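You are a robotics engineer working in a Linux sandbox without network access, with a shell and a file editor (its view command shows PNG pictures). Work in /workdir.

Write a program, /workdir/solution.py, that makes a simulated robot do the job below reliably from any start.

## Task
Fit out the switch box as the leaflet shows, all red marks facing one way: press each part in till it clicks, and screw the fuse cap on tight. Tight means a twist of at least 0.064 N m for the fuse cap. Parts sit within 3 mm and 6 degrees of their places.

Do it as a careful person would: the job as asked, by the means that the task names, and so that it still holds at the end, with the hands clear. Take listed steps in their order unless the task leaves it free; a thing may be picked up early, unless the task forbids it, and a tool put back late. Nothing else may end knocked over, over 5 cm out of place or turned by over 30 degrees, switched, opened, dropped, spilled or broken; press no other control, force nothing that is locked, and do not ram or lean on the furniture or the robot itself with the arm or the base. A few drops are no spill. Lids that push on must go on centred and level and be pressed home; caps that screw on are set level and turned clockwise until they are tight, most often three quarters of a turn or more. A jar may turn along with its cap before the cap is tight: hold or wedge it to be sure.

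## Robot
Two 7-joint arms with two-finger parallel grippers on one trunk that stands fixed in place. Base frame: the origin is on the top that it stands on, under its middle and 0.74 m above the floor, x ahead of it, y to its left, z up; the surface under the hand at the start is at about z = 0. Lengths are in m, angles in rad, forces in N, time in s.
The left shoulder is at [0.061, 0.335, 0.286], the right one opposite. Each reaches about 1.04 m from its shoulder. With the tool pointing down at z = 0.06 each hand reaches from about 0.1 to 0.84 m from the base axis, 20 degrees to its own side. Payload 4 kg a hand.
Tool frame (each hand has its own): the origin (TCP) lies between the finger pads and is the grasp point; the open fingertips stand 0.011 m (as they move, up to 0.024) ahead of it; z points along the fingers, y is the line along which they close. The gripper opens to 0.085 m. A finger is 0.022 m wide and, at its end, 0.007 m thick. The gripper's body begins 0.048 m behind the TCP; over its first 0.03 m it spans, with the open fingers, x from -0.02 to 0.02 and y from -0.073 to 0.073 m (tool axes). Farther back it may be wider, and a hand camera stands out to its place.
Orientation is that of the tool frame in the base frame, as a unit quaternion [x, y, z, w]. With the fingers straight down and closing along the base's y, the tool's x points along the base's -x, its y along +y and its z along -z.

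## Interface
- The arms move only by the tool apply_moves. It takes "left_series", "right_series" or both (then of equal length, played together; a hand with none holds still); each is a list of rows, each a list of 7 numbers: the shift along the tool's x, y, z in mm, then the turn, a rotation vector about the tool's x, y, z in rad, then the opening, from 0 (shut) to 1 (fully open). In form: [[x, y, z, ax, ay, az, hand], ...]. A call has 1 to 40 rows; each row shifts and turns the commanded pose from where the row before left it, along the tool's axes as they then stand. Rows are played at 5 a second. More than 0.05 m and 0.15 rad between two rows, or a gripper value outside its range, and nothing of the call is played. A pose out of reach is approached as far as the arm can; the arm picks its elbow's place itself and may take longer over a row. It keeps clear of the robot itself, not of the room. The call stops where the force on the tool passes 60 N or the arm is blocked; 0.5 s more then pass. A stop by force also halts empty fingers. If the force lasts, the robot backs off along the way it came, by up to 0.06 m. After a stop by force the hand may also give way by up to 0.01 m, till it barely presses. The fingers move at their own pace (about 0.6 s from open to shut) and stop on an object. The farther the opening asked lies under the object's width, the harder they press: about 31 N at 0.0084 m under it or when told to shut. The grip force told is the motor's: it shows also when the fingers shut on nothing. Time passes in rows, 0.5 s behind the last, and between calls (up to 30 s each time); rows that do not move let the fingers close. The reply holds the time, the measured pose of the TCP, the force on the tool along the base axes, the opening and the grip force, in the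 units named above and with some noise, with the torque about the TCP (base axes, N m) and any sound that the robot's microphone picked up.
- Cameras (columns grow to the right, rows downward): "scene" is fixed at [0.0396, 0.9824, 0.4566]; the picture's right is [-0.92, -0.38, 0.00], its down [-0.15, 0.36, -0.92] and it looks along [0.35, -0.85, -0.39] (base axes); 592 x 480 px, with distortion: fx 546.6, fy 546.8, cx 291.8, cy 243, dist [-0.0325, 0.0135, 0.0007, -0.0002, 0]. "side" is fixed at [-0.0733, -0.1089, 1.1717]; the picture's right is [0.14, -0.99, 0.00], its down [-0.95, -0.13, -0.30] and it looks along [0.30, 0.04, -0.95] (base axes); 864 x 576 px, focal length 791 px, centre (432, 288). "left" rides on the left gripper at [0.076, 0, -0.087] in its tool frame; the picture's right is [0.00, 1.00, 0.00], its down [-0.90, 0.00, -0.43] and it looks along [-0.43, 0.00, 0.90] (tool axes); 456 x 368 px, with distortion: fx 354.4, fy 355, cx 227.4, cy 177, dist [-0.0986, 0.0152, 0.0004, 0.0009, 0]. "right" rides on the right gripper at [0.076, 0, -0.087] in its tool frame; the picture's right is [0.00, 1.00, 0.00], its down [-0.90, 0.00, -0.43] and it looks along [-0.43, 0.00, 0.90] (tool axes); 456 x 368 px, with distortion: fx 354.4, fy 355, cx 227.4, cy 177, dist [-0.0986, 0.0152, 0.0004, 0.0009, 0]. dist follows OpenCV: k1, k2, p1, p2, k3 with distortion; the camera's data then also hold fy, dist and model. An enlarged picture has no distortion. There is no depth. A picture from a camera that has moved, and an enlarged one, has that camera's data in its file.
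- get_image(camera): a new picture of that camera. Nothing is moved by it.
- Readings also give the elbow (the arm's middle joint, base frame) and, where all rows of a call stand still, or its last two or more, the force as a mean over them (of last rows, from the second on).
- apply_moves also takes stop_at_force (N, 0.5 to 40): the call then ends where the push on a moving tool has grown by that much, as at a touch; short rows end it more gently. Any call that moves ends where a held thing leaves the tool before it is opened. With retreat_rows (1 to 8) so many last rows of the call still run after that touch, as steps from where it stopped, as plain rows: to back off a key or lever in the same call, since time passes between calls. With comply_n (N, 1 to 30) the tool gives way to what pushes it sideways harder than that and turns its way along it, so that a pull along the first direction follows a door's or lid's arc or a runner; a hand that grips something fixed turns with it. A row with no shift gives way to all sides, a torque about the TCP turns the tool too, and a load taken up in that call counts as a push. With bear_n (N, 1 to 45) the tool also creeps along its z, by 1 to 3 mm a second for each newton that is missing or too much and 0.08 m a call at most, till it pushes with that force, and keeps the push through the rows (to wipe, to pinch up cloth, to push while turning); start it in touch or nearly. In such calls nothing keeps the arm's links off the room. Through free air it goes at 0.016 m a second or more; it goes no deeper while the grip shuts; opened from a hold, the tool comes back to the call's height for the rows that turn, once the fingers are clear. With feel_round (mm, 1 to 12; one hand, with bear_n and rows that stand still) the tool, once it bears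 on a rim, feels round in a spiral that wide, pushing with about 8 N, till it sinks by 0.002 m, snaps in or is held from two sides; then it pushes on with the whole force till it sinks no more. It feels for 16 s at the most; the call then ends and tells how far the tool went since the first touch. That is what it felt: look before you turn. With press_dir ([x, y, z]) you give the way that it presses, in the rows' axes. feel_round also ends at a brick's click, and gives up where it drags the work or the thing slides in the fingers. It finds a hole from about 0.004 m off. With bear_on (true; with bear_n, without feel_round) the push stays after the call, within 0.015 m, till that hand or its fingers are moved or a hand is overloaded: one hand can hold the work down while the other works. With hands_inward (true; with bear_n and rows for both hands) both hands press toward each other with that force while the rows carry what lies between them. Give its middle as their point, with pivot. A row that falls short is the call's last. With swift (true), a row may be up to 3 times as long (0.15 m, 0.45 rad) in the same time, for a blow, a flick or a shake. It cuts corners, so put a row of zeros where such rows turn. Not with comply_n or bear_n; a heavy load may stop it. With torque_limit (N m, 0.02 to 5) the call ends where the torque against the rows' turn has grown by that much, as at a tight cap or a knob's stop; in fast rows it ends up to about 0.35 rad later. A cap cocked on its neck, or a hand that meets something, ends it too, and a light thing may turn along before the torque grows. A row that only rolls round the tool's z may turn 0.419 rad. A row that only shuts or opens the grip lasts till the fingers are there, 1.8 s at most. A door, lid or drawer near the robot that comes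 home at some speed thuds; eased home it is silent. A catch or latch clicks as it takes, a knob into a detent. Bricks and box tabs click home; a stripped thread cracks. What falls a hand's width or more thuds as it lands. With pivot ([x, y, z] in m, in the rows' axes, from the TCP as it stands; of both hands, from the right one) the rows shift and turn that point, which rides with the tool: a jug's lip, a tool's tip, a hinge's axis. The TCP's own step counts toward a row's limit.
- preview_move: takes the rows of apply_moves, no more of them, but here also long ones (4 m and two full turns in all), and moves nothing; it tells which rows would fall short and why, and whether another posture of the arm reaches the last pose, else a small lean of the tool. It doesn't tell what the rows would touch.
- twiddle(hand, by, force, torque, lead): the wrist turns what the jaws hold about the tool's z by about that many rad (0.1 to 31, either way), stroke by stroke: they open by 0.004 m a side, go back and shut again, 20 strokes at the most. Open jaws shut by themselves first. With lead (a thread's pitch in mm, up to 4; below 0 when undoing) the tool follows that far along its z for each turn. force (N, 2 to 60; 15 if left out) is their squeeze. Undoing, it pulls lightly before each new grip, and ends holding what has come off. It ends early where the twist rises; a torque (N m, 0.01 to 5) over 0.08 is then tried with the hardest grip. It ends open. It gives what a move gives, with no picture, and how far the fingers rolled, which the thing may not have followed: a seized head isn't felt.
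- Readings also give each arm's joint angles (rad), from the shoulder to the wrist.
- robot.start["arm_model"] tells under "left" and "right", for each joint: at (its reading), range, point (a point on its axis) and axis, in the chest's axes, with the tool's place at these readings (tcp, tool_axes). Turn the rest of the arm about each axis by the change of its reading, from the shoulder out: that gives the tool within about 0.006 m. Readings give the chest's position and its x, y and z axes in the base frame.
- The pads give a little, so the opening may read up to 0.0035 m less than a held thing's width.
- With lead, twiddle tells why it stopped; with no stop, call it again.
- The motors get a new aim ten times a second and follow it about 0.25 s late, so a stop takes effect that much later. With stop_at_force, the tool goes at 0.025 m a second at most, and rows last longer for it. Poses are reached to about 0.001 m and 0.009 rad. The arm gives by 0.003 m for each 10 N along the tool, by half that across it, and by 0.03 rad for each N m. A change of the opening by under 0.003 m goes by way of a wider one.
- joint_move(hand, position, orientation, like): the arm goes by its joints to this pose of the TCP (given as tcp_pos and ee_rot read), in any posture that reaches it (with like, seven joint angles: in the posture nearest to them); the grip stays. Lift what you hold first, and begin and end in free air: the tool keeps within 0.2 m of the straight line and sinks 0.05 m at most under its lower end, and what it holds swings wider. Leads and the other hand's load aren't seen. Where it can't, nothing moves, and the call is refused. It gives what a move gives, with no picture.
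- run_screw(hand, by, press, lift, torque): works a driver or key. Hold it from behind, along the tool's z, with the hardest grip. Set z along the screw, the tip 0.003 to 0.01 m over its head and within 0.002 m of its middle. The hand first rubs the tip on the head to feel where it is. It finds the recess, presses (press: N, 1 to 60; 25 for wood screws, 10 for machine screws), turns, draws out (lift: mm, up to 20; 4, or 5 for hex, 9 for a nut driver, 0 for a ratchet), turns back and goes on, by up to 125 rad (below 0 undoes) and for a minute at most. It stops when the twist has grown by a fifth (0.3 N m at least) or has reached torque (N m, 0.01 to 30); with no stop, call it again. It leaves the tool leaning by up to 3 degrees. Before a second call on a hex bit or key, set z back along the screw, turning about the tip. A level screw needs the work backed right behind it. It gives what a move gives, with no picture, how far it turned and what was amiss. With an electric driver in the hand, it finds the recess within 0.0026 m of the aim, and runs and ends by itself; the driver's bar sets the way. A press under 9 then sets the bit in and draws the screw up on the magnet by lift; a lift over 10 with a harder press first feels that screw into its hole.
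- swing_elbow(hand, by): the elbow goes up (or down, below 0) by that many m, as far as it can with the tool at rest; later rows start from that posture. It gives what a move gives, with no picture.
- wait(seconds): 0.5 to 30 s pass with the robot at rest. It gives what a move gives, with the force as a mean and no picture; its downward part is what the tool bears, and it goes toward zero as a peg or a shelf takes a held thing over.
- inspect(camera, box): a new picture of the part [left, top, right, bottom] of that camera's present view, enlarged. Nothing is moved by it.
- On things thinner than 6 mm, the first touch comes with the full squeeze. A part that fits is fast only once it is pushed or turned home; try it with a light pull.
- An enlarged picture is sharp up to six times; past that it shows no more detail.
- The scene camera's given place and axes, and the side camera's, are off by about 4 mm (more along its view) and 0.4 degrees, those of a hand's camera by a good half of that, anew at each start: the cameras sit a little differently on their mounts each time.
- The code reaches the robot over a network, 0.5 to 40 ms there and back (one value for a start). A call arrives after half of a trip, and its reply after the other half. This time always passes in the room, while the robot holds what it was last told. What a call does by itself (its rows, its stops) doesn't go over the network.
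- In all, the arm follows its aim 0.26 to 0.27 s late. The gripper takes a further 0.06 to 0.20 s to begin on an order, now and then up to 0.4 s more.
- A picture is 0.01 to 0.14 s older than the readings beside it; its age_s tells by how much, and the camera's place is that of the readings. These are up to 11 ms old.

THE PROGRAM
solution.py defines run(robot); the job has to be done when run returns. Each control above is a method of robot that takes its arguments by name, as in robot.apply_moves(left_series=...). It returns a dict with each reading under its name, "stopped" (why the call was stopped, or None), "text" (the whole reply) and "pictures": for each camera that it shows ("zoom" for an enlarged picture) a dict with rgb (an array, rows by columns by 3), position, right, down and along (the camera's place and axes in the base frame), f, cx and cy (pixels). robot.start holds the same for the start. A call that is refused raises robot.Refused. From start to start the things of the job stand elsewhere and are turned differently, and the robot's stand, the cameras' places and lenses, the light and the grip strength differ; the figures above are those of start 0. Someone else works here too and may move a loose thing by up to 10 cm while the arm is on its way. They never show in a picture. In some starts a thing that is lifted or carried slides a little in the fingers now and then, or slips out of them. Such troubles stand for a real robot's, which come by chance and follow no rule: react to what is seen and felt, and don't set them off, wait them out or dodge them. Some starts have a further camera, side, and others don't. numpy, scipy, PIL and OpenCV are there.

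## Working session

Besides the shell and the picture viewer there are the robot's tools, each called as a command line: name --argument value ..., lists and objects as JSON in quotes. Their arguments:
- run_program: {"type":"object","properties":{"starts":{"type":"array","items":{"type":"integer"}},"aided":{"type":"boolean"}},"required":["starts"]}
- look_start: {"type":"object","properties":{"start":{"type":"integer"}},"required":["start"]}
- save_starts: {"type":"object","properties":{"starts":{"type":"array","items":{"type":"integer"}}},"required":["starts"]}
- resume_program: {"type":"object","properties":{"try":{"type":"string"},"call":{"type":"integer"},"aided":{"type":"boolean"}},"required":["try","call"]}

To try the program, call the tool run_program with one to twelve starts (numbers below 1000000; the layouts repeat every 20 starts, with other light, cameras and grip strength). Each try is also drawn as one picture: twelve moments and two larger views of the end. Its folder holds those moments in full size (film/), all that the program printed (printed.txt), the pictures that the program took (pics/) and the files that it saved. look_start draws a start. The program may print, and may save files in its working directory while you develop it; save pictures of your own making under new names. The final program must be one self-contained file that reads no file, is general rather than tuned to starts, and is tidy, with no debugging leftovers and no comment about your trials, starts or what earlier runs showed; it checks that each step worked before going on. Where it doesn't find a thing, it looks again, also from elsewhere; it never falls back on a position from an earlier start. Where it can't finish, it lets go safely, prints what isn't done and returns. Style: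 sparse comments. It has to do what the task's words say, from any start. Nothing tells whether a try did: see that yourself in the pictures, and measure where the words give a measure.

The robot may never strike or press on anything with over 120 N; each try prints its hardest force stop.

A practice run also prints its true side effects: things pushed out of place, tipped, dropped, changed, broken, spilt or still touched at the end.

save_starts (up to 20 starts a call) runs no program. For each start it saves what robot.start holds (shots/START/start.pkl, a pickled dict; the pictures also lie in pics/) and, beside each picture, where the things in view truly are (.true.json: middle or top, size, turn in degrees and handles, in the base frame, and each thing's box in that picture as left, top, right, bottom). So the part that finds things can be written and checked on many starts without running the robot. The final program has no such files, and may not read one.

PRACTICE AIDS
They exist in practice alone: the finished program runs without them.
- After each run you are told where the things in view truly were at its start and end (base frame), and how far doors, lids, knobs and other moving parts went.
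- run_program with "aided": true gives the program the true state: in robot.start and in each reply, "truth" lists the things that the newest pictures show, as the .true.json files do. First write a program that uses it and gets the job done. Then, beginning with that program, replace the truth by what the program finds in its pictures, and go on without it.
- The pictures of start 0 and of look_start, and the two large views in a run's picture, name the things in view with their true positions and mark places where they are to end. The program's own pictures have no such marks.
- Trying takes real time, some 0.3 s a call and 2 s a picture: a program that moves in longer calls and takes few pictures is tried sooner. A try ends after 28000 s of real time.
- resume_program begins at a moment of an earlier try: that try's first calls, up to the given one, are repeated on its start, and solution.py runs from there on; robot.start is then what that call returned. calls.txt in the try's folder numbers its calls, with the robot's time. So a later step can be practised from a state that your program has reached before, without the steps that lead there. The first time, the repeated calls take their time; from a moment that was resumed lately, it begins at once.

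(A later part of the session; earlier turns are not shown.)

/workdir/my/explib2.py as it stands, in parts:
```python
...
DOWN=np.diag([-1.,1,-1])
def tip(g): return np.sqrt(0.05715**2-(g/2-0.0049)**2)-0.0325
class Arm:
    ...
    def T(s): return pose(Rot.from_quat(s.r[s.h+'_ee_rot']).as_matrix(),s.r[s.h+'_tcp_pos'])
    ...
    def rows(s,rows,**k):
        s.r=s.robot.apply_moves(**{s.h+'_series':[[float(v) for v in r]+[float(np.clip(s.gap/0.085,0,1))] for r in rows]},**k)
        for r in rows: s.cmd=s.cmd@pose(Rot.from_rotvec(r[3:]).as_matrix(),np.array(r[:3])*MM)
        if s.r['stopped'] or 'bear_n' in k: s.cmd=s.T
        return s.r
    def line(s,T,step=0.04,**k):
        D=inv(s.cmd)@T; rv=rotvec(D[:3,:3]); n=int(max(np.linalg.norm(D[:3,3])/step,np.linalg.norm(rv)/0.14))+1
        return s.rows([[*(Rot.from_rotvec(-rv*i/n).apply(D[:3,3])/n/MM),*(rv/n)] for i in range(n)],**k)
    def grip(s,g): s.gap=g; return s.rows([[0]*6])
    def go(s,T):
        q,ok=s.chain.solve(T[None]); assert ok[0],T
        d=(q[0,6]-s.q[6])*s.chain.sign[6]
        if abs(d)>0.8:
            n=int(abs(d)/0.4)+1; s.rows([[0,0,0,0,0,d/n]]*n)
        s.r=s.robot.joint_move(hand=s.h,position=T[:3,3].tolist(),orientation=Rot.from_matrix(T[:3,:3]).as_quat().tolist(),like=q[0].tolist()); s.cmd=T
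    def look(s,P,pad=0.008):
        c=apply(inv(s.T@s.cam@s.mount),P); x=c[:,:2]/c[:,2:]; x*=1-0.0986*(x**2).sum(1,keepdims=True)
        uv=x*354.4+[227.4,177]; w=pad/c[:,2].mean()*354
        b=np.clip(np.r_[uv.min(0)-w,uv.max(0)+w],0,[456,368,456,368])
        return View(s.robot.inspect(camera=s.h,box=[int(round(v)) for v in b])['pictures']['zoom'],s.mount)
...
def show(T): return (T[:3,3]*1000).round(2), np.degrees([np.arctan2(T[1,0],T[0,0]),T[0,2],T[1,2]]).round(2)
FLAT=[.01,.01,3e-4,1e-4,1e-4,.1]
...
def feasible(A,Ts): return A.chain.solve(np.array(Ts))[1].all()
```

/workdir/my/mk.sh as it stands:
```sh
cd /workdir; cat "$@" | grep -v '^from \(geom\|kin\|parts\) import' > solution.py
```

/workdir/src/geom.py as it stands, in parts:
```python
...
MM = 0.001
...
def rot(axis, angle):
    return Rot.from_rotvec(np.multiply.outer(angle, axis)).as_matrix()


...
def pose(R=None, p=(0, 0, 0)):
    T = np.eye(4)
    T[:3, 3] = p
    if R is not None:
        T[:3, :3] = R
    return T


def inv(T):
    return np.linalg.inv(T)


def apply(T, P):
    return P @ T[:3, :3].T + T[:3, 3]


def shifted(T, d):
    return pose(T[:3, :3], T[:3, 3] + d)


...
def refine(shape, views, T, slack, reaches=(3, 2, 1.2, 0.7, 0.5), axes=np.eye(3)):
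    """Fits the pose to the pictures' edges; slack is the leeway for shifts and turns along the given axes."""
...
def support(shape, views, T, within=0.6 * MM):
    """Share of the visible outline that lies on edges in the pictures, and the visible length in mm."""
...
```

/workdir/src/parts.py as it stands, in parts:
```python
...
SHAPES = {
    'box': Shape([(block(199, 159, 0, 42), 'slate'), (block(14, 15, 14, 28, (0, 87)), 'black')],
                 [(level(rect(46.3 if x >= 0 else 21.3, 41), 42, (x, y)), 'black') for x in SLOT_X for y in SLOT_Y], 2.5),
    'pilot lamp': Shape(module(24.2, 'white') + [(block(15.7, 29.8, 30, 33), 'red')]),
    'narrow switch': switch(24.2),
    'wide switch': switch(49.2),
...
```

resume_program --try "009_start9" --call 105 --aided true

```text
start 9: the program ran to its end; ended at 342 s after 149 calls; force stops 0; side effects: none; picture: runs/010_start9/film.png
truly, at the start (base frame, m): cartridge fuse middle [0.276, -0.335, 0.02], turned -90.0 degrees; switch box middle [0.266, 0.061, 0.021], turned -84.0 degrees; pilot lamp module middle [0.437, 0.136, 0.017], turned -156.0 degrees; narrow switch module middle [0.251, 0.479, 0.021], turned 91.0 degrees; three-pin socket module middle [0.435, 0.318, 0.019], turned 120.0 degrees; fan regulator module middle [0.389, 0.423, 0.025], turned -89.0 degrees; fuse holder module middle [0.465, -0.015, 0.018], turned 113.0 degrees; narrow switch module middle [0.23, 0.407, 0.021], turned 177.0 degrees; two-pin socket module middle [0.454, 0.43, 0.019], turned -169.0 degrees; wide switch module middle [0.31, 0.26, 0.021], turned -96.0 degrees; trim frame middle [0.386, -0.23, 0.016], turned -90.0 degrees; trim frame middle [0.471, -0.23, 0.016], turned -90.0 degrees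; regulator knob middle [0.447, -0.467, 0.009], turned -141.0 degrees; fuse cap middle [0.414, -0.084, 0.01], turned -96.0 degrees; three-pin adaptor middle [0.574, -0.317, 0.024], turned 156.0 degrees; plug-in night lamp middle [0.301, -0.386, 0.035], turned 85.0 degrees
truly, at the end (base frame, m): cartridge fuse middle [0.276, -0.335, 0.02], turned -90.0 degrees; switch box middle [0.267, 0.06, 0.021], turned -84.0 degrees; pilot lamp module middle [0.294, 0.126, 0.041], turned -83.0 degrees; narrow switch module middle [0.251, 0.479, 0.021], turned 91.0 degrees; three-pin socket module middle [0.301, 0.064, 0.039], turned -84.0 degrees; fan regulator module middle [0.306, 0.014, 0.045], turned -84.0 degrees; fuse holder module middle [0.211, 0.117, 0.042], turned -84.0 degrees; narrow switch module middle [0.23, 0.407, 0.021], turned 177.0 degrees; two-pin socket module middle [0.217, 0.055, 0.039], turned -84.0 degrees; wide switch module middle [0.386, 0.282, 0.021], turned -98.0 degrees; trim frame middle [0.301, 0.064, 0.047], turned -84.0 degrees; trim frame middle [0.217, 0.055, 0.049], turned -84.0 degrees; regulator knob middle [0.306, 0.014, 0.063], turned -81.0 degrees; fuse cap middle [0.414, -0.084, 0.01], turned -96.0 degrees; three-pin adaptor middle [0.574, -0.317, 0.024], turned 156.0 degrees; plug-in night lamp middle [0.301, -0.386, 0.035], turned 85.0 degrees
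t 306.0 p [216.7  55.5  62.1] F [3.4, 0.0, 0.7] Tq [-0.04, -0.06, -0.1] gap 0.0589 33.8 | stops so far: 1
feel t 313.5 p [216.5  53.   61.8] F [0.9, -1.3, 0.7] Tq [0.03, -0.02, -0.01] gap 0.0589 33.8 | the right tool went since the first touch: [-0.0003, -0.0025, 0.0003] / heard: pop / stops so far: 1 / stopped in row 3 (right hand): it sank and bears again, or is held from two sides; the commanded pose is now the measured one
open t 314.4 p [216.4  53.   61.7] F [0.3, 0.3, 0.0] Tq [0.01, -0.04, -0.03] gap 0.0689 0.0 | stops so far: 1
seated (array([  0.11, -42.73,  42.92]), array([-0.47, -0.01,  0.18])) (np.float64(0.8725140329309268), np.float64(1127.023927063109))
cannot fuse
knob (array([ 446.2 , -466.24,   -0.02]), array([-143.33,   -0.  ,   -0.  ])) (np.float64(0.9858678262716962), np.float64(129.4130131464712))
grip t 325.7 p [ 443.6 -465.1   28.9] F [0.0, -0.5, 0.2] Tq [-0.01, 0.01, -0.02] gap 0.0296 34.1 | stops so far: 1
in hand (array([-1.41, -0.8 , -0.29]), array([ 0.12,  0.03, -0.15])) (np.float64(0.9954270125080119), np.float64(130.43264139346095))
box (array([-0.49, -0.57, -0.17]), array([-0.04,  0.  , -0.  ])) (np.float64(0.47225483296004656), np.float64(1193.263721659802))
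over t 332.8 p [307.5  10.9  97.1] F [-0.2, -1.0, -0.2] Tq [0.01, 0.0, 0.03] gap 0.0296 33.8 | stops so far: 1
goal z 0.08405186542065435
step t 333.6 p [307.1  11.1  96.3] F [0.0, 0.0, -0.8] Tq [0.0, -0.01, -0.01] gap 0.0296 34.1 | stops so far: 1
step t 334.3 p [308.   11.7  93.8] F [0.4, 0.4, -0.3] Tq [0.02, 0.0, -0.02] gap 0.0296 33.8 | stops so far: 1
step t 335.1 p [308.1  12.   93.6] F [-0.6, -0.6, 2.6] Tq [-0.02, 0.03, -0.03] gap 0.0296 33.5 | stops so far: 1
step t 335.8 p [308.1  12.1  93.6] F [0.2, -0.7, 6.9] Tq [-0.01, 0.04, 0.0] gap 0.0296 34.0 | stops so far: 1
step t 336.6 p [308.1  12.3  93.5] F [-0.1, -2.3, 10.2] Tq [0.0, 0.02, 0.0] gap 0.0296 34.2 | stops so far: 1
step t 337.4 p [308.   12.7  93.3] F [-1.8, -2.3, 16.8] Tq [-0.06, 0.14, 0.0] gap 0.0296 33.6 | stops so far: 1
step t 338.1 p [306.7  13.   92.2] F [-3.5, -2.3, 15.8] Tq [-0.07, 0.16, 0.01] gap 0.0296 34.2 | stops so far: 1
step t 338.9 p [306.1  12.8  83.1] F [-1.1, 2.4, 2.5] Tq [0.07, 0.13, 0.02] gap 0.0296 33.7 | heard: snap / stops so far: 1
open t 339.8 p [307.5  12.3  82. ] F [-0.4, -0.7, -0.1] Tq [0.03, 0.02, 0.0] gap 0.04 0.0 | heard: pop / stops so far: 1
seated (array([50.05, 42.08, 53.59]), array([0.38, 0.15, 0.36])) (np.float64(0.9923497303032772), np.float64(129.4126442829844))
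```

```bash
cd /workdir && cut -c1-250 runs/010_start9/printed.txt | sed 's/np.float64//g; s/array//g; s/ \/ stops so far: 1//; s/stops so far: 1//' | head -62
```

```text
cannot narrow switch
fuse holder (([465.47, -14.89,   0.05]), ([113.18,  -0.  ,   0.  ])) ((0.9948123446660653), (323.7283868742653))
grip t 142.9 p [466.1 -13.9  44.2] F [-0.8, -0.3, 0.1] Tq [-0.04, -0.02, 0.0] gap 0.0451 34.3 | 
in hand (([-2.06, -0.71,  0.03]), ([-0.03, -0.21, -0.2 ])) ((0.966387610161904), (327.0807600252696))
box (([-0.09, -0.09,  0.08]), ([ 0.07,  0.  , -0.  ])) ((0.6232237631257443), (1626.4345624414216))
over t 153.8 p [211.4 115.9  89. ] F [-0.1, 0.0, -0.8] Tq [0.0, 0.0, 0.01] gap 0.0451 34.0 | 
goal z 0.06632931997818037
touch t 155.3 p [210.6 116.4  74.6] F [0.1, 2.5, -3.7] Tq [0.0, -0.01, 0.02] gap 0.0451 33.9 | stopped in row 1 (left hand): the force on the tool changed by as much as was asked; the commanded pose now lies on the row's line, as far along as the too
feel t 159.1 p [211.1 117.   68.6] F [0.3, 0.7, 0.7] Tq [-0.03, -0.02, 0.07] gap 0.0451 33.4 | the left tool went since the first touch: [0.0002, 0.0005, -0.0052] / heard: snap / stopped in row 3 (left hand): it sank and bears again, or is held from 
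open t 160.0 p [211.1 116.8  68.5] F [-0.2, 0.9, 0.7] Tq [0.02, 0.02, -0.01] gap 0.0552 0.1 | 
seated (([-62.82, -41.88,  23.7 ]), ([ 0.06,  0.39, -0.03])) ((0.9166722098484842), (323.7786702651151))
cannot narrow switch
two-pin socket (([446.25, 429.9 ,   3.89]), ([-168.54,   -0.  ,   -0.  ])) ((0.9997842183459289), (313.5745437960999))
grip t 174.2 p [445.4 430.6  45.9] F [0.1, 0.0, 0.7] Tq [0.01, 0.01, 0.01] gap 0.045 33.9 | 
in hand (([-0.85, -0.86,  0.16]), ([ 0.19, -0.03, -0.11])) ((0.9881107166018881), (311.637772447784))
box (([-0.74, -0.2 ,  0.15]), ([0.19, 0.  , 0.  ])) ((0.5094298547247688), (1209.782125029625))
over t 185.8 p [216.3  55.2  90.6] F [0.0, -0.4, -0.2] Tq [-0.04, 0.01, 0.01] gap 0.045 33.8 | 
goal z 0.0662096900924522
touch t 187.6 p [216.7  54.7  65.9] F [2.9, 1.2, 0.3] Tq [0.07, -0.16, 0.0] gap 0.045 33.9 | heard: snap / stopped in row 1 (left hand): the force on the tool changed by as much as was asked; the commanded pose now lies on the row's line, as far alon
open t 188.8 p [215.8  54.1  65.9] F [-0.3, -0.4, 0.4] Tq [0.02, 0.02, -0.04] gap 0.0551 0.1 | 
seated (([ -0.4 , -42.27,  24.08]), ([-0.  ,  0.52, -0.05])) ((0.9717798696974598), (313.19497172803995))
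wide switch (([308.95, 260.46,   3.91]), ([-96.33,  -0.  ,  -0.  ])) ((0.9827621387778354), (499.55562663699226))
grip t 199.2 p [306.6 260.4  45.2] F [-0.3, 0.0, 0.6] Tq [0.04, -0.04, 0.05] gap 0.0 27.1 | 
in hand (([-0.51,  0.29,  0.07]), ([-0.02, -0.04, -0.1 ])) ((0.29245907982280556), (474.6674750145472))
box (([-0.47, -0.35,  0.34]), ([ 0.11, -0.  , -0.  ])) ((0.5103453355986542), (911.4719241299437))
over t 206.7 p [220.6   6.8  85.9] F [-0.8, 0.3, -0.4] Tq [0.01, 0.01, -0.01] gap 0.0 27.7 | 
goal z 0.0663035385346741
touch t 208.2 p [221.2   7.6  61.9] F [-0.9, 0.5, -0.2] Tq [-0.01, 0.01, -0.03] gap 0.0 27.1 | 
feel t 226.2 p [223.4   3.7  45.9] F [1.8, 3.3, 6.9] Tq [0.01, -0.02, -0.02] gap 0.0 23.9 | the left tool went since the first touch: [0.0026, -0.0041, 0.0]
open t 232.2 p [224.1   3.4  48.6] F [-0.3, 0.0, 7.2] Tq [-0.03, 0.01, 0.0] gap 0.0592 0.0 | 
seated (([ 47.86, -42.49,  28.78]), ([ 0.06, -0.57,  0.47])) ((0.37894349883072737), (497.8035675366593))
mount [-3.59 -2.5   2.42] [-0.16  0.1   0.1 ] (([258.36,  59.05,   0.01]), ([-83.72,   0.  ,  -0.  ])) [([257.99,  59.32,  -0.12]), ([258.5 ,  58.87,   0.18]), ([258.33,  58.95,   0.03])]
frame (([ 384.96, -229.48,   10.71]), ([-89.72,   0.  ,   0.  ])) ((0.6564011070878636), (1093.4859625272627))
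grip t 273.7 p [ 383.9 -230.3   31.4] F [0.1, 0.2, 0.1] Tq [-0.02, 0.04, 0.02] gap 0.0591 34.0 | 
in hand (([ 0.05, -0.94, -0.68]), ([ 0.32,  0.01, -0.31])) ((0.9761400948671441), (767.7364709382923))
box (([-0.47, -0.64, -0.11]), ([-0.08,  0.  , -0.  ])) ((0.43038971708987883), (1360.2748748731367))
over t 279.7 p [301.1  63.7  80.7] F [0.6, 0.0, 0.1] Tq [0.03, 0.03, -0.03] gap 0.0591 33.7 | 
goal z 0.0637783268153209
step t 280.4 p [302.3  64.4  78.3] F [0.9, 0.1, -0.6] Tq [0.0, -0.03, -0.03] gap 0.0591 33.4 | 
step t 281.2 p [302.1  64.3  75.1] F [0.5, 0.0, -0.8] Tq [-0.01, 0.02, -0.01] gap 0.0591 33.9 | 
step t 281.9 p [301.9  64.6  74.1] F [-0.4, -0.3, 1.7] Tq [-0.03, 0.1, 0.0] gap 0.0591 33.8 | 
step t 282.7 p [301.5  64.7  73.6] F [-1.0, -0.6, 6.4] Tq [-0.05, 0.19, 0.03] gap 0.0591 33.2 | 
step t 283.4 p [301.4  63.7  68.8] F [0.1, 0.3, -0.9] Tq [0.26, -0.07, 0.05] gap 0.0591 34.1 | 
step t 284.2 p [301.6  64.1  67.7] F [-2.8, 0.1, 0.2] Tq [-0.03, 0.04, -0.02] gap 0.0591 33.8 | 
step t 285.0 p [301.5  64.4  65.7] F [-2.6, -0.2, 1.7] Tq [-0.02, 0.05, 0.0] gap 0.0591 33.7 | 
step t 285.7 p [301.4  64.5  64.4] F [-3.7, -0.8, 1.2] Tq [-0.02, 0.05, -0.04] gap 0.0591 34.0 | 
step t 286.5 p [300.7  64.3  62.5] F [-4.2, 1.0, 1.4] Tq [0.04, -0.12, -0.04] gap 0.0591 33.9 | heard: snap
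open t 288.1 p [300.7  64.3  62.4] F [0.0, 0.2, 0.5] Tq [-0.01, -0.02, -0.01] gap 0.0689 0.1 | 
seated (([ 0.86, 41.69, 41.64]), ([-0.14,  0.27, -0.37])) ((0.74266493103631), (1157.5455493076818))
frame (([ 470.22, -231.22,   10.64]), ([-89.69,   0.  ,   0.  ])) ((0.7860536623967643), (1093.185638944427))
grip t 297.6 p [ 472.7 -232.1   29.8] F [-0.4, 0.3, 0.1] Tq [0.0, 0.02, 0.0] gap 0.0589 33.8 | 
in hand (([ 1.53, -0.69, -0.52]), ([-0.25, -0.89, -0.36])) ((0.7953242875681286), (756.6135559940117))
box (([-0.97,  0.  ,  0.02]), ([ 0.18, -0.  ,  0.  ])) ((0.41962820414224333), (1320.2415015121392))
over t 304.8 p [216.7  55.2  79.6] F [0.2, -1.4, 0.0] Tq [0.03, -0.02, 0.03] gap 0.0589 33.8 | 
goal z 0.06363756408874573
touch t 306.0 p [216.7  55.5  62.1] F [3.4, 0.0, 0.7] Tq [-0.04, -0.06, -0.1] gap 0.0589 33.8 | 
feel t 313.5 p [216.5  53.   61.8] F [0.9, -1.3, 0.7] Tq [0.03, -0.02, -0.01] gap 0.0589 33.8 | the right tool went since the first touch: [-0.0003, -0.0025, 0.0003] / heard: pop / stopped in row 3 (right hand): it sank and bears ag
open t 314.4 p [216.4  53.   61.7] F [0.3, 0.3, 0.0] Tq [0.01, -0.04, -0.03] gap 0.0689 0.0 | 
seated (([  0.11, -42.73,  42.92]), ([-0.47, -0.01,  0.18])) ((0.8725140329309268), (1127.023927063109))
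cannot fuse
knob (([ 446.2 , -466.24,   -0.02]), ([-143.33,   -0.  ,   -0.  ])) ((0.9858678262716962), (129.4130131464712))
grip t 325.7 p [ 443.6 -465.1   28.9] F [0.0, -0.5, 0.2] Tq [-0.01, 0.01, -0.02] gap 0.0296 34.1 | 
```

View /workdir/runs/010_start9/film.png

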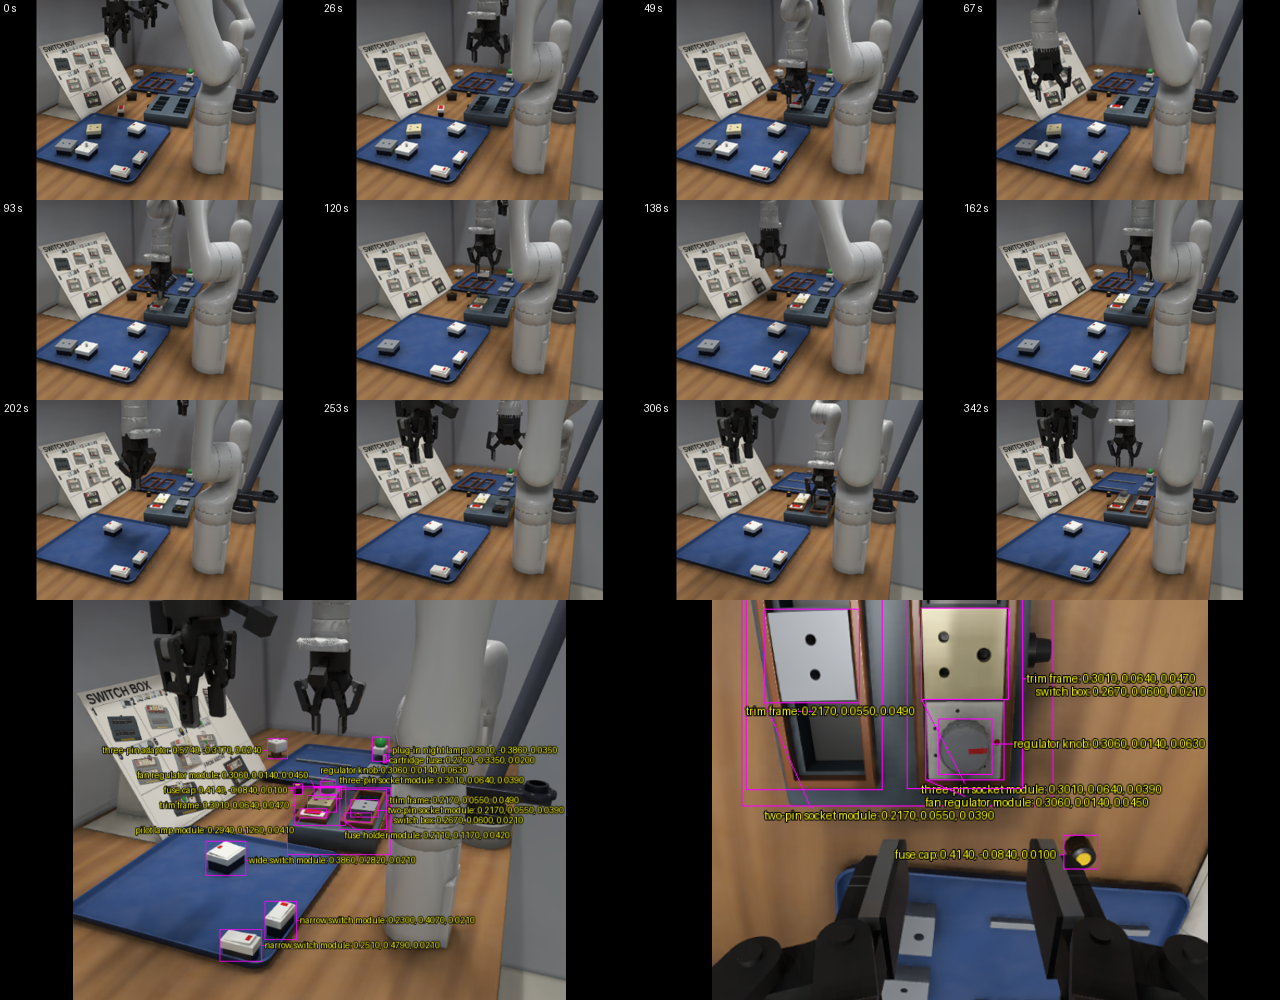

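```bash
cd /workdir && awk '$2>296' runs/010_start9/calls.txt | tr '\n' ';'; ls runs/010_start9
```

```text
214 296.1 s apply_moves;215 297.6 s apply_moves;216 299.1 s apply_moves;217 300.4 s apply_moves;218 302.7 s joint_move;219 303.7 s apply_moves;220 303.7 s inspect;221 303.8 s inspect;222 304.8 s apply_moves;223 306.0 s apply_moves;224 313.5 s apply_moves;225 314.4 s apply_moves;226 315.4 s apply_moves;227 315.4 s inspect;228 316.4 s apply_moves;229 316.4 s get_image;230 316.5 s get_image;231 321.0 s joint_move;232 322.0 s apply_moves;233 322.0 s inspect;234 323.1 s apply_moves;235 324.2 s apply_moves;236 325.7 s apply_moves;237 327.1 s apply_moves;238 331.0 s joint_move;239 331.8 s apply_moves;240 331.8 s inspect;241 331.8 s inspect;242 332.8 s apply_moves;243 333.6 s apply_moves;244 334.3 s apply_moves;245 335.1 s apply_moves;246 335.8 s apply_moves;247 336.6 s apply_moves;248 337.4 s apply_moves;249 338.1 s apply_moves;250 338.9 s apply_moves;251 339.8 s apply_moves;252 340.8 s apply_moves;253 340.8 s inspect;254 341.6 s apply_moves;calls.txt
film
film.png
pics
printed.txt
solution.py
```

```bash
cd /workdir && cat > my/exp7.py <<'E'
def brief(A,tag):
    h=[l for l in A.r['text'].split('\n') if l.startswith(('heard','stopped'))]
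    print(tag,A.r['t'],(A.T[:3,3]*1000).round(1),A.r[A.h+'_contact_force'],A.r[A.h+'_finger_gap'],*h)
def run(robot):
    robot.start=robot.wait(seconds=0.5)|{'pictures':{}}
    print([k for k in robot.start if not k.startswith(('left','right'))])
    A=Arm(robot,'right'); A.gap=0
    def step(tag,dz,n,until=None):
        for i in range(n):
            A.rows([[0,0,dz,0,0,0]]+[[0]*6]*3); brief(A,tag)
            if until and until(): break
    step('up',-1,12,lambda:'heard' in A.r['text'])
    step('up',-1,2)
    step('down',1,18,lambda:A.r['right_contact_force'][2]>15)
    step('up',-1,16,lambda:'heard' in A.r['text'])
    step('down',1,18,lambda:'heard' in A.r['text'])
    print(A.r)
E
bash my/mk.sh src/geom.py src/kin.py src/parts.py my/explib2.py my/exp7.py
```

```text
(no output)
```

resume_program --try "010_start9" --call 223 --aided true

```text
start 9: the program ran to its end; ended at 378 s after 52 calls; force stops 0; side effects: sb box is still touched; sb trim is still touched; picture: runs/011_start9/film.png
truly, at the start (base frame, m): cartridge fuse middle [0.276, -0.335, 0.02], turned -90.0 degrees; switch box middle [0.266, 0.061, 0.021], turned -84.0 degrees; pilot lamp module middle [0.437, 0.136, 0.017], turned -156.0 degrees; narrow switch module middle [0.251, 0.479, 0.021], turned 91.0 degrees; three-pin socket module middle [0.435, 0.318, 0.019], turned 120.0 degrees; fan regulator module middle [0.389, 0.423, 0.025], turned -89.0 degrees; fuse holder module middle [0.465, -0.015, 0.018], turned 113.0 degrees; narrow switch module middle [0.23, 0.407, 0.021], turned 177.0 degrees; two-pin socket module middle [0.454, 0.43, 0.019], turned -169.0 degrees; wide switch module middle [0.31, 0.26, 0.021], turned -96.0 degrees; trim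 frame middle [0.386, -0.23, 0.016], turned -90.0 degrees; trim frame middle [0.471, -0.23, 0.016], turned -90.0 degrees; regulator knob middle [0.447, -0.467, 0.009], turned -141.0 degrees; fuse cap middle [0.414, -0.084, 0.01], turned -96.0 degrees; three-pin adaptor middle [0.574, -0.317, 0.024], turned 156.0 degrees; plug-in night lamp middle [0.301, -0.386, 0.035], turned 85.0 degrees
truly, at the end (base frame, m): switch box middle [0.267, 0.061, 0.021], turned -84.0 degrees; pilot lamp module middle [0.294, 0.126, 0.041], turned -83.0 degrees; narrow switch module middle [0.251, 0.479, 0.021], turned 91.0 degrees; three-pin socket module middle [0.301, 0.064, 0.039], turned -84.0 degrees; fan regulator module middle [0.306, 0.015, 0.045], turned -84.0 degrees; fuse holder module middle [0.211, 0.118, 0.042], turned -84.0 degrees; narrow switch module middle [0.23, 0.407, 0.021], turned 177.0 degrees; two-pin socket module middle [0.217, 0.055, 0.039], turned -84.0 degrees; wide switch module middle [0.386, 0.282, 0.021], turned -98.0 degrees; trim frame middle [0.301, 0.064, 0.047], turned -84.0 degrees; trim frame middle [0.217, 0.057, 0.048], turned -84.0 degrees; regulator knob middle [0.447, -0.467, 0.009], turned -141.0 degrees; fuse cap middle [0.414, -0.084, 0.01], turned -96.0 degrees; three-pin adaptor middle [0.574, -0.317, 0.024], turned 156.0 degrees; plug-in night lamp middle [0.301, -0.386, 0.035], turned 85.0 degrees; blue parts tray middle [0.371, 0.34, 0.008], turned -90.0 degrees
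2859], 'chest axes': [[1.0, 0.0, 0.0003], [0.0, 1.0, 0.0001], [-0.0003, -0.0001, 1.0]], 'stops so far': 1, 'truth': [{'name': 'cartridge fuse', 'centre': [0.276, -0.335, 0.02], 'size': [0.006, 0.006, 0.032], 'yaw': -90.0, 'tilt': 0, 'foot_top_z': [0.004, 0.036]}, {'name': 'switch box', 'centre': [0.267, 0.061, 0.021], 'size': [0.2, 0.176, 0.042], 'yaw': -84.0, 'tilt': 0, 'foot_top_z': [0.0, 0.042]}, {'name': 'pilot lamp module', 'centre': [0.294, 0.126, 0.041], 'size': [0.024, 0.045, 0.033], 'yaw': -83.0, 'tilt': 0, 'foot_top_z': [0.024, 0.057]}, {'name': 'narrow switch module', 'centre': [0.251, 0.479, 0.021], 'size': [0.024, 0.045, 0.034], 'yaw': 91.0, 'tilt': 0, 'foot_top_z': [0.004, 0.038]}, {'name': 'three-pin socket module', 'centre': [0.301, 0.064, 0.039], 'size': [0.049, 0.045, 0.03], 'yaw': -84.0, 'tilt': 0, 'foot_top_z': [0.024, 0.054]}, {'name': 'fan regulator module', 'centre': [0.306, 0.015, 0.045], 'size': [0.049, 0.045, 0.041], 'yaw': -84.0, 'tilt': 0, 'foot_top_z': [0.024, 0.065]}, {'name': 'fuse holder module', 'centre': [0.211, 0.118, 0.042], 'size': [0.024, 0.045, 0.036], 'yaw': -84.0, 'tilt': 0, 'foot_top_z': [0.024, 0.06]}, {'name': 'narrow switch module', 'centre': [0.23, 0.407, 0.021], 'size': [0.024, 0.045, 0.034], 'yaw': 177.0, 'tilt': 0, 'foot_top_z': [0.004, 0.038]}, {'name': 'two-pin socket module', 'centre': [0.217, 0.055, 0.039], 'size': [0.049, 0.045, 0.03], 'yaw': -84.0, 'tilt': 0, 'foot_top_z': [0.024, 0.054]}, {'name': 'wide switch module', 'centre': [0.386, 0.282, 0.021], 'size': [0.049, 0.045, 0.034], 'yaw': -98.0, 'tilt': 0, 'foot_top_z': [0.004, 0.038]}, {'name': 'trim frame', 'centre': [0.301, 0.064, 0.047], 'size': [0.163, 0.059, 0.01], 'yaw': -84.0, 'tilt': 0, 'foot_top_z': [0.042, 0.053]}, {'name': 'trim frame', 'centre': [0.217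, 0.057, 0.048], 'size': [0.163, 0.059, 0.01], 'yaw': -84.0, 'tilt': 0, 'foot_top_z': [0.042, 0.053]}, {'name': 'regulator knob', 'centre': [0.447, -0.467, 0.009], 'size': [0.03, 0.03, 0.017], 'yaw': -141.0, 'tilt': 0, 'foot_top_z': [0.0, 0.017]}, {'name': 'fuse cap', 'centre': [0.414, -0.084, 0.01], 'size': [0.022, 0.022, 0.02], 'yaw': -96.0, 'tilt': 0, 'foot_top_z': [0.0, 0.02]}, {'name': 'three-pin adaptor', 'centre': [0.574, -0.317, 0.024], 'size': [0.04, 0.042, 0.048], 'yaw': 156.0, 'tilt': 0, 'foot_top_z': [0.0, 0.048]}, {'name': 'plug-in night lamp', 'centre': [0.301, -0.386, 0.035], 'size': [0.04, 0.034, 0.061], 'yaw': 85.0, 'tilt': 0, 'foot_top_z': [0.004, 0.065]}], 'pictures': {}}
```

```bash
cd /workdir && cut -c1-150 runs/011_start9/printed.txt | head -70
```

```text
['stopped', 'text', 't', 'chest position', 'chest axes', 'stops so far', 'truth', 'pictures']
up 310.2 [216.6  55.5  62.6] [0.6, -0.7, 0.5] 0.0593
up 311.6 [217.3  55.9  63.5] [0.2, 0.0, 0.2] 0.0593
up 312.9 [217.3  55.9  64.5] [-0.6, 0.0, -0.1] 0.0593
up 314.3 [217.   56.8  65.6] [-0.8, -0.6, -0.5] 0.0593
up 315.6 [216.8  56.6  66.6] [1.3, 0.3, -0.4] 0.0593
up 317.0 [216.8  56.3  67.7] [-0.1, -0.1, -0.5] 0.0593
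up 318.4 [216.5  55.8  68.9] [-0.2, -0.3, -0.3] 0.0593
up 319.7 [216.7  55.9  70. ] [-0.4, 0.1, -0.3] 0.0593
up 321.1 [216.4  56.   70.6] [0.2, -0.2, -0.5] 0.0593
up 322.4 [216.6  55.8  71.6] [0.1, 0.1, 0.2] 0.0593
up 323.8 [216.4  55.7  72.8] [0.6, -0.2, -0.3] 0.0593
up 325.1 [217.5  56.   73.5] [-1.3, 0.5, -0.6] 0.0593
up 326.5 [217.9  55.   74.6] [0.4, -0.2, 0.0] 0.0593
up 327.9 [217.9  55.   75.5] [0.3, 0.1, 0.1] 0.0593
down 329.2 [217.7  55.   74.3] [0.6, 0.4, -0.5] 0.0593
down 330.6 [217.   54.7  73.5] [0.3, 0.5, -0.6] 0.0593
down 331.9 [216.9  54.7  73.5] [-0.5, 0.2, 0.7] 0.0593
down 333.3 [217.   55.   72.2] [0.3, -0.7, 0.0] 0.0593
down 334.6 [216.9  55.3  70.7] [-0.6, 0.1, 0.3] 0.0593
down 336.0 [217.1  55.3  69.9] [0.2, -0.4, 0.5] 0.0593
down 337.4 [217.2  55.   68.5] [0.0, -0.1, 0.1] 0.0593
down 338.7 [217.2  55.2  67.6] [0.0, -0.2, -1.0] 0.0593
down 340.1 [217.2  55.3  66.4] [0.4, 1.3, 0.2] 0.0593
down 341.4 [217.4  55.5  65.1] [0.1, -0.2, -0.1] 0.0593
down 342.8 [217.2  54.8  63.9] [0.2, -2.4, 0.4] 0.0593
down 344.1 [217.2  55.3  63.3] [0.5, -2.7, 0.4] 0.0593
down 345.5 [217.7  55.2  62.8] [-1.8, -2.9, 1.7] 0.0593
down 346.9 [217.4  55.2  62.2] [-1.2, -2.7, 1.3] 0.0593
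down 348.2 [217.5  55.1  62. ] [-0.3, -2.2, 3.9] 0.0593
down 349.6 [217.5  55.   61.9] [0.3, -2.6, 3.4] 0.0593
down 350.9 [217.5  54.   61.5] [0.0, -5.2, 6.1] 0.0593 heard: snap
down 352.3 [217.4  54.3  61.6] [0.9, -5.6, 5.4] 0.0593 heard: pop
up 353.6 [217.3  55.5  61.5] [-0.2, -2.2, 5.8] 0.0593 heard: snap
down 355.0 [217.3  55.4  61.5] [0.5, -4.3, 8.0] 0.0593
down 356.3 [217.3  55.3  61.5] [-0.9, -6.0, 11.2] 0.0593
down 357.7 [217.3  55.3  61.5] [0.1, -5.4, 10.9] 0.0593
down 359.1 [217.3  55.3  61.5] [1.2, -4.2, 13.0] 0.0593
down 360.4 [217.3  55.3  61.5] [0.9, -4.2, 15.5] 0.0593
down 361.8 [217.3  55.3  61.5] [-2.7, -6.5, 17.7] 0.0593
down 363.1 [217.3  55.3  61.5] [-1.9, -6.7, 20.0] 0.0593
down 364.5 [217.3  55.3  61.5] [-2.4, -7.1, 22.1] 0.0593
down 365.8 [217.3  55.3  61.5] [-0.2, -8.4, 23.7] 0.0593
down 367.2 [217.3  55.3  61.5] [-0.8, -9.5, 26.9] 0.0593
down 368.6 [217.3  55.3  61.5] [-2.3, -9.9, 30.3] 0.0593
down 369.9 [217.3  55.4  61.5] [-1.9, -10.0, 30.8] 0.0593
down 371.3 [217.3  55.4  61.4] [-1.4, -11.6, 35.7] 0.0593
down 372.6 [217.3  55.4  61.4] [-0.8, -10.7, 34.8] 0.0593
down 374.0 [217.3  55.4  61.4] [-3.1, -13.8, 40.4] 0.0593
down 375.3 [217.3  55.4  61.4] [-4.1, -13.1, 41.7] 0.0593
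down 376.7 [217.3  55.4  61.4] [-4.8, -13.3, 41.5] 0.0587
down 378.0 [217.3  55.4  61.4] [-2.6, -13.5, 46.8] 0.0591
{'stopped': None, 'text': "t: 378.0\nleft_tcp_pos: [0.3307, 0.3997, 0.2994]\nleft_ee_rot: [-0.001, 1.0, 0.0, 0.001]\nleft_contact_force: [-0.1, -0.1, 
```

```bash
cd /workdir && cat > my/exp8.py <<'E'
def brief(A,tag):
    h=[l[:90] for l in A.r['text'].split('\n') if not l.startswith(('left_','right_','chest','t:','stops so')) and 'joints allow' not in l]
    print(tag,A.r['t'],(A.T[:3,3]*1000).round(1),'err',((A.T-A.cmd)[:3,3]*1000).round(1),A.r[A.h+'_contact_force'],A.r[A.h+'_ft_torque'][2],A.r[A.h+'_finger_gap'],*h)
def tr(A,name):
    t=[t for t in A.r['truth'] if t['name'].startswith(name)][0]
    return pose(rot(Z,np.radians(t['yaw'])),[*t['centre'][:2],t['foot_top_z'][0]])
def step(A,tag,dz,n,until=None):
    for i in range(n):
        A.line(shifted(A.cmd,[0,0,dz*MM])); brief(A,tag)
        if until and until(): break
def bring(robot,A,B,name,tname,place,gz,width,yaws,spins,tilts=(0,),depth=0.02,extra=0.015):
    S=SHAPES[name]; P=tr(A,tname); goal=B@pose(None,np.array(place)*MM)
    up=pose(None,[0,0,-0.07]); best=None
    for tl in tilts:
     for a in yaws:
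      for sp in spins:
        G=pose(rot(Z,a)@DOWN@rot(Y,tl),[0,0,gz+0.011*abs(np.sin(tl))])@pose(None,[0,0,-tip(width)]); g=goal@pose(rot(Z,sp))
        if best is None and feasible(A,[P@G,g@G,P@G@up,shifted(P@G,[0,0,0.14]),g@G@up]): best=G,sp,tl
    G,sp,tl=best; place=pose(rot(Z,sp),np.array(place)*MM); goal=B@place; print(name,'tilt',tl)
    A.gap=min(width+extra,0.085); A.go(shifted(P@G@up,[0,0,0.05])); brief(A,'go'); A.line(P@G@up); brief(A,'pre')
    v=A.look(apply(P,S.corners)); P=refine(S,[v],P,FLAT); print(name,show(P),support(S,[v],P))
    A.line(P@G@pose(None,[0,0,-0.015])); brief(A,'near'); A.line(P@G,stop_at_force=5); brief(A,'at'); A.grip(0); brief(A,'grip')
    G=inv(P)@A.T
    A.line(shifted(A.cmd,[0,0,0.14])); brief(A,'lift')
    A.go(shifted(goal@G,[0,0,0.10])); brief(A,'go')
    A.line(shifted(goal@G,[0,0,0.06])); brief(A,'pre')
    H=A.T@inv(G); v=A.look(apply(H,S.corners)); H=refine(S,[v],H,[.002,.002,3e-4,.01,.01,.02]); G2=inv(H)@v.given@inv(A.cam)
    print('in hand',show(G@inv(G2)),support(S,[v],H))
    A.line(shifted(goal@G2,[0,0,depth])); brief(A,'over'); print('goal z',(goal@G2)[2,3])
    return goal@G2
def away(robot,A,g,name):
    A.grip(g); brief(A,'open'); A.line(shifted(A.cmd,[0,0,0.06])); brief(A,'up'); robot.get_image(camera=A.h)
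    print([t for t in A.r['truth'] if t['name'].startswith(name)])
    A.line(shifted(A.cmd,[0,0,0.06]))
def run(robot):
    robot.start=robot.wait(seconds=0.5)|{'pictures':{}}
    A=Arm(robot,'right'); A.mount=pose(Rot.from_rotvec(np.radians([-0.16,0.1,0.1])).as_matrix(),np.array([-3.59,-2.5,2.42])*MM)
    B=pose(rot(Z,np.radians(-83.72)),[0.25836,0.05905,0]); F=lambda:A.r['right_contact_force'][2]
    heard=lambda:'heard' in A.r['text']
    K=B@pose(None,[0.05,0.0425,0.054])
    A.line(pose(A.cmd[:3,:3],[*K[:2,3],0.054+0.007+tip(0.03)])); A.grip(0); brief(A,'knob')
    step(A,'up',1,12,heard); step(A,'down',-1,16,lambda:F()>12); A.cmd=A.T; A.rows([[0]*6]*2); step(A,'up',1,20,heard);step(A,'down',-1,26,lambda:F()>12)
    step(A,'up',1,4,lambda:F()<4)
    away(robot,A,0.04,'regulator knob')
    Q=np.arange(8)*np.pi/4
    bring(robot,A,B,'fuse','cartr',(-62.5,-42.5,40),0.021,0.006,Q,Q,(0.3,-0.3,0.5,-0.5),0.024)
    step(A,'down',-2,18,lambda:F()>8)
    away(robot,A,0.02,'cartr')
    bring(robot,A,B,'fuse cap','fuse cap',(-62.5,-42.5,54),0.008,0.022,Q,Q,(0,),0.02)
    step(A,'down',-2,18,lambda:F()>5)
E
bash my/mk.sh src/geom.py src/kin.py src/parts.py my/explib2.py my/exp8.py
```

```text
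(no output)
```

resume_program --try "010_start9" --call 254 --aided true

```text
start 9: the program crashed; ended at 389 s after 65 calls; force stops 0; side effects: none; picture: runs/012_start9/film.png
truly, at the start (base frame, m): cartridge fuse middle [0.276, -0.335, 0.02], turned -90.0 degrees; switch box middle [0.266, 0.061, 0.021], turned -84.0 degrees; pilot lamp module middle [0.437, 0.136, 0.017], turned -156.0 degrees; narrow switch module middle [0.251, 0.479, 0.021], turned 91.0 degrees; three-pin socket module middle [0.435, 0.318, 0.019], turned 120.0 degrees; fan regulator module middle [0.389, 0.423, 0.025], turned -89.0 degrees; fuse holder module middle [0.465, -0.015, 0.018], turned 113.0 degrees; narrow switch module middle [0.23, 0.407, 0.021], turned 177.0 degrees; two-pin socket module middle [0.454, 0.43, 0.019], turned -169.0 degrees; wide switch module middle [0.31, 0.26, 0.021], turned -96.0 degrees; trim frame middle [0.386, -0.23, 0.016], turned -90.0 degrees; trim frame middle [0.471, -0.23, 0.016], turned -90.0 degrees; regulator knob middle [0.447, -0.467, 0.009], turned -141.0 degrees; fuse cap middle [0.414, -0.084, 0.01], turned -96.0 degrees; three-pin adaptor middle [0.574, -0.317, 0.024], turned 156.0 degrees; plug-in night lamp middle [0.301, -0.386, 0.035], turned 85.0 degrees
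truly, at the end (base frame, m): cartridge fuse middle [0.276, -0.335, 0.02], turned -90.0 degrees; switch box middle [0.267, 0.06, 0.021], turned -84.0 degrees; pilot lamp module middle [0.294, 0.126, 0.041], turned -83.0 degrees; narrow switch module middle [0.251, 0.479, 0.021], turned 91.0 degrees; three-pin socket module middle [0.301, 0.064, 0.039], turned -84.0 degrees; fan regulator module middle [0.306, 0.014, 0.045], turned -84.0 degrees; fuse holder module middle [0.211, 0.117, 0.042], turned -84.0 degrees; narrow switch module middle [0.23, 0.407, 0.021], turned 177.0 degrees; two-pin socket module middle [0.217, 0.055, 0.039], turned -84.0 degrees; wide switch module middle [0.386, 0.282, 0.021], turned -98.0 degrees; trim frame middle [0.301, 0.064, 0.047], turned -84.0 degrees; trim frame middle [0.217, 0.056, 0.047], turned -84.0 degrees; regulator knob middle [0.306, 0.014, 0.063], turned -81.0 degrees; fuse cap middle [0.414, -0.084, 0.01], turned -96.0 degrees; three-pin adaptor middle [0.574, -0.317, 0.024], turned 156.0 degrees; plug-in night lamp middle [0.301, -0.386, 0.035], turned 85.0 degrees
3
down 373.8 [306.1  16.6  90. ] err [-0.1 -0.1 -6.9] [0.3, -0.3, -0.6] -0.05 0.03
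down 374.5 [306.3  16.7  90. ] err [ 0.1 -0.  -5.9] [-0.8, -0.7, 0.2] 0.0 0.03
down 375.3 [306.1  16.9  88.9] err [-0.1  0.2 -6. ] [-1.0, -0.7, -0.6] -0.01 0.03
down 376.1 [306.4  17.   87.6] err [ 0.2  0.3 -6.3] [-0.7, 0.4, 0.0] 0.03 0.03
down 376.8 [306.4  16.9  86.5] err [ 0.2  0.2 -6.4] [-0.5, -0.3, -0.9] -0.01 0.03
down 377.6 [306.1  17.2  85.3] err [-0.1  0.5 -6.6] [1.5, -1.8, 0.7] -0.03 0.03
down 378.3 [306.1  17.2  85.1] err [-0.1  0.5 -5.8] [0.1, -0.7, 2.0] 0.01 0.03
down 379.1 [306.   17.2  83.9] err [-0.2  0.5 -6. ] [-1.1, -0.4, 3.7] -0.01 0.03
down 379.9 [306.   17.2  83.9] err [-0.2  0.5 -5. ] [0.4, -1.0, 3.5] 0.01 0.03
down 380.6 [306.   17.2  83.9] err [-0.2  0.5 -4. ] [-0.5, -0.3, 6.9] -0.01 0.03
down 381.4 [306.   17.2  83.9] err [-0.2  0.5 -3. ] [-1.4, -0.6, 6.6] 0.0 0.03
down 382.1 [306.   17.3  83.9] err [-0.2  0.6 -2. ] [-1.5, -2.1, 8.6] -0.03 0.03
down 382.9 [306.   17.3  83.9] err [-0.2  0.6 -1. ] [-1.5, -3.8, 12.2] -0.03 0.03
up 383.6 [306.1  17.3  83.9] err [-0.1  0.6 -2. ] [-1.7, -1.2, 9.5] -0.04 0.03
up 384.4 [306.1  17.3  83.9] err [-0.1  0.6 -3. ] [-1.0, -0.5, 6.6] -0.03 0.03
up 385.2 [306.1  17.3  83.9] err [-0.1  0.6 -4. ] [-1.4, -0.3, 5.2] -0.04 0.03
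up 385.9 [306.1  16.9  83.9] err [-0.1  0.2 -5. ] [-2.0, 1.9, 2.1] -0.05 0.03
open 387.1 [306.3  16.1  83. ] err [ 0.1 -0.6 -5.9] [-0.2, 0.0, 0.3] 0.03 0.0395
up 388.0 [305.3  16.8 142.6] err [-0.9  0.1 -6.3] [0.2, -0.6, 0.2] 0.03 0.0395
[{'name': 'regulator knob', 'centre': [0.306, 0.014, 0.063], 'size': [0.03, 0.03, 0.017], 'yaw': -81.0, 'tilt': 0, 'foot_top_z': [0.054, 0.071]}]
Traceback (most recent call last):
  File "solution.py", line 474, in run
    bring(robot,A,B,'fuse','cartr',(-62.5,-42.5,40),0.021,0.006,Q,Q,(0.3,-0.3,0.5,-0.5),0.024)
    ~~~~~^^^^^^^^^^^^^^^^^^^^^^^^^^^^^^^^^^^^^^^^^^^^^^^^^^^^^^^^^^^^^^^^^^^^^^^^^^^^^^^^^^^^^
  File "solution.py", line 440, in bring
    S=SHAPES[name]; P=tr(A,tname); goal=B@pose(None,np.array(place)*MM)
                      ~~^^^^^^^^^
  File "solution.py", line 433, in tr
    t=[t for t in A.r['truth'] if t['name'].startswith(name)][0]
      ~~~~~~~~~~~~~~~~~~~~~~~~~~~~~~~~~~~~~~~~~~~~~~~~~~~~~~~^^^
IndexError: list index out of range
```

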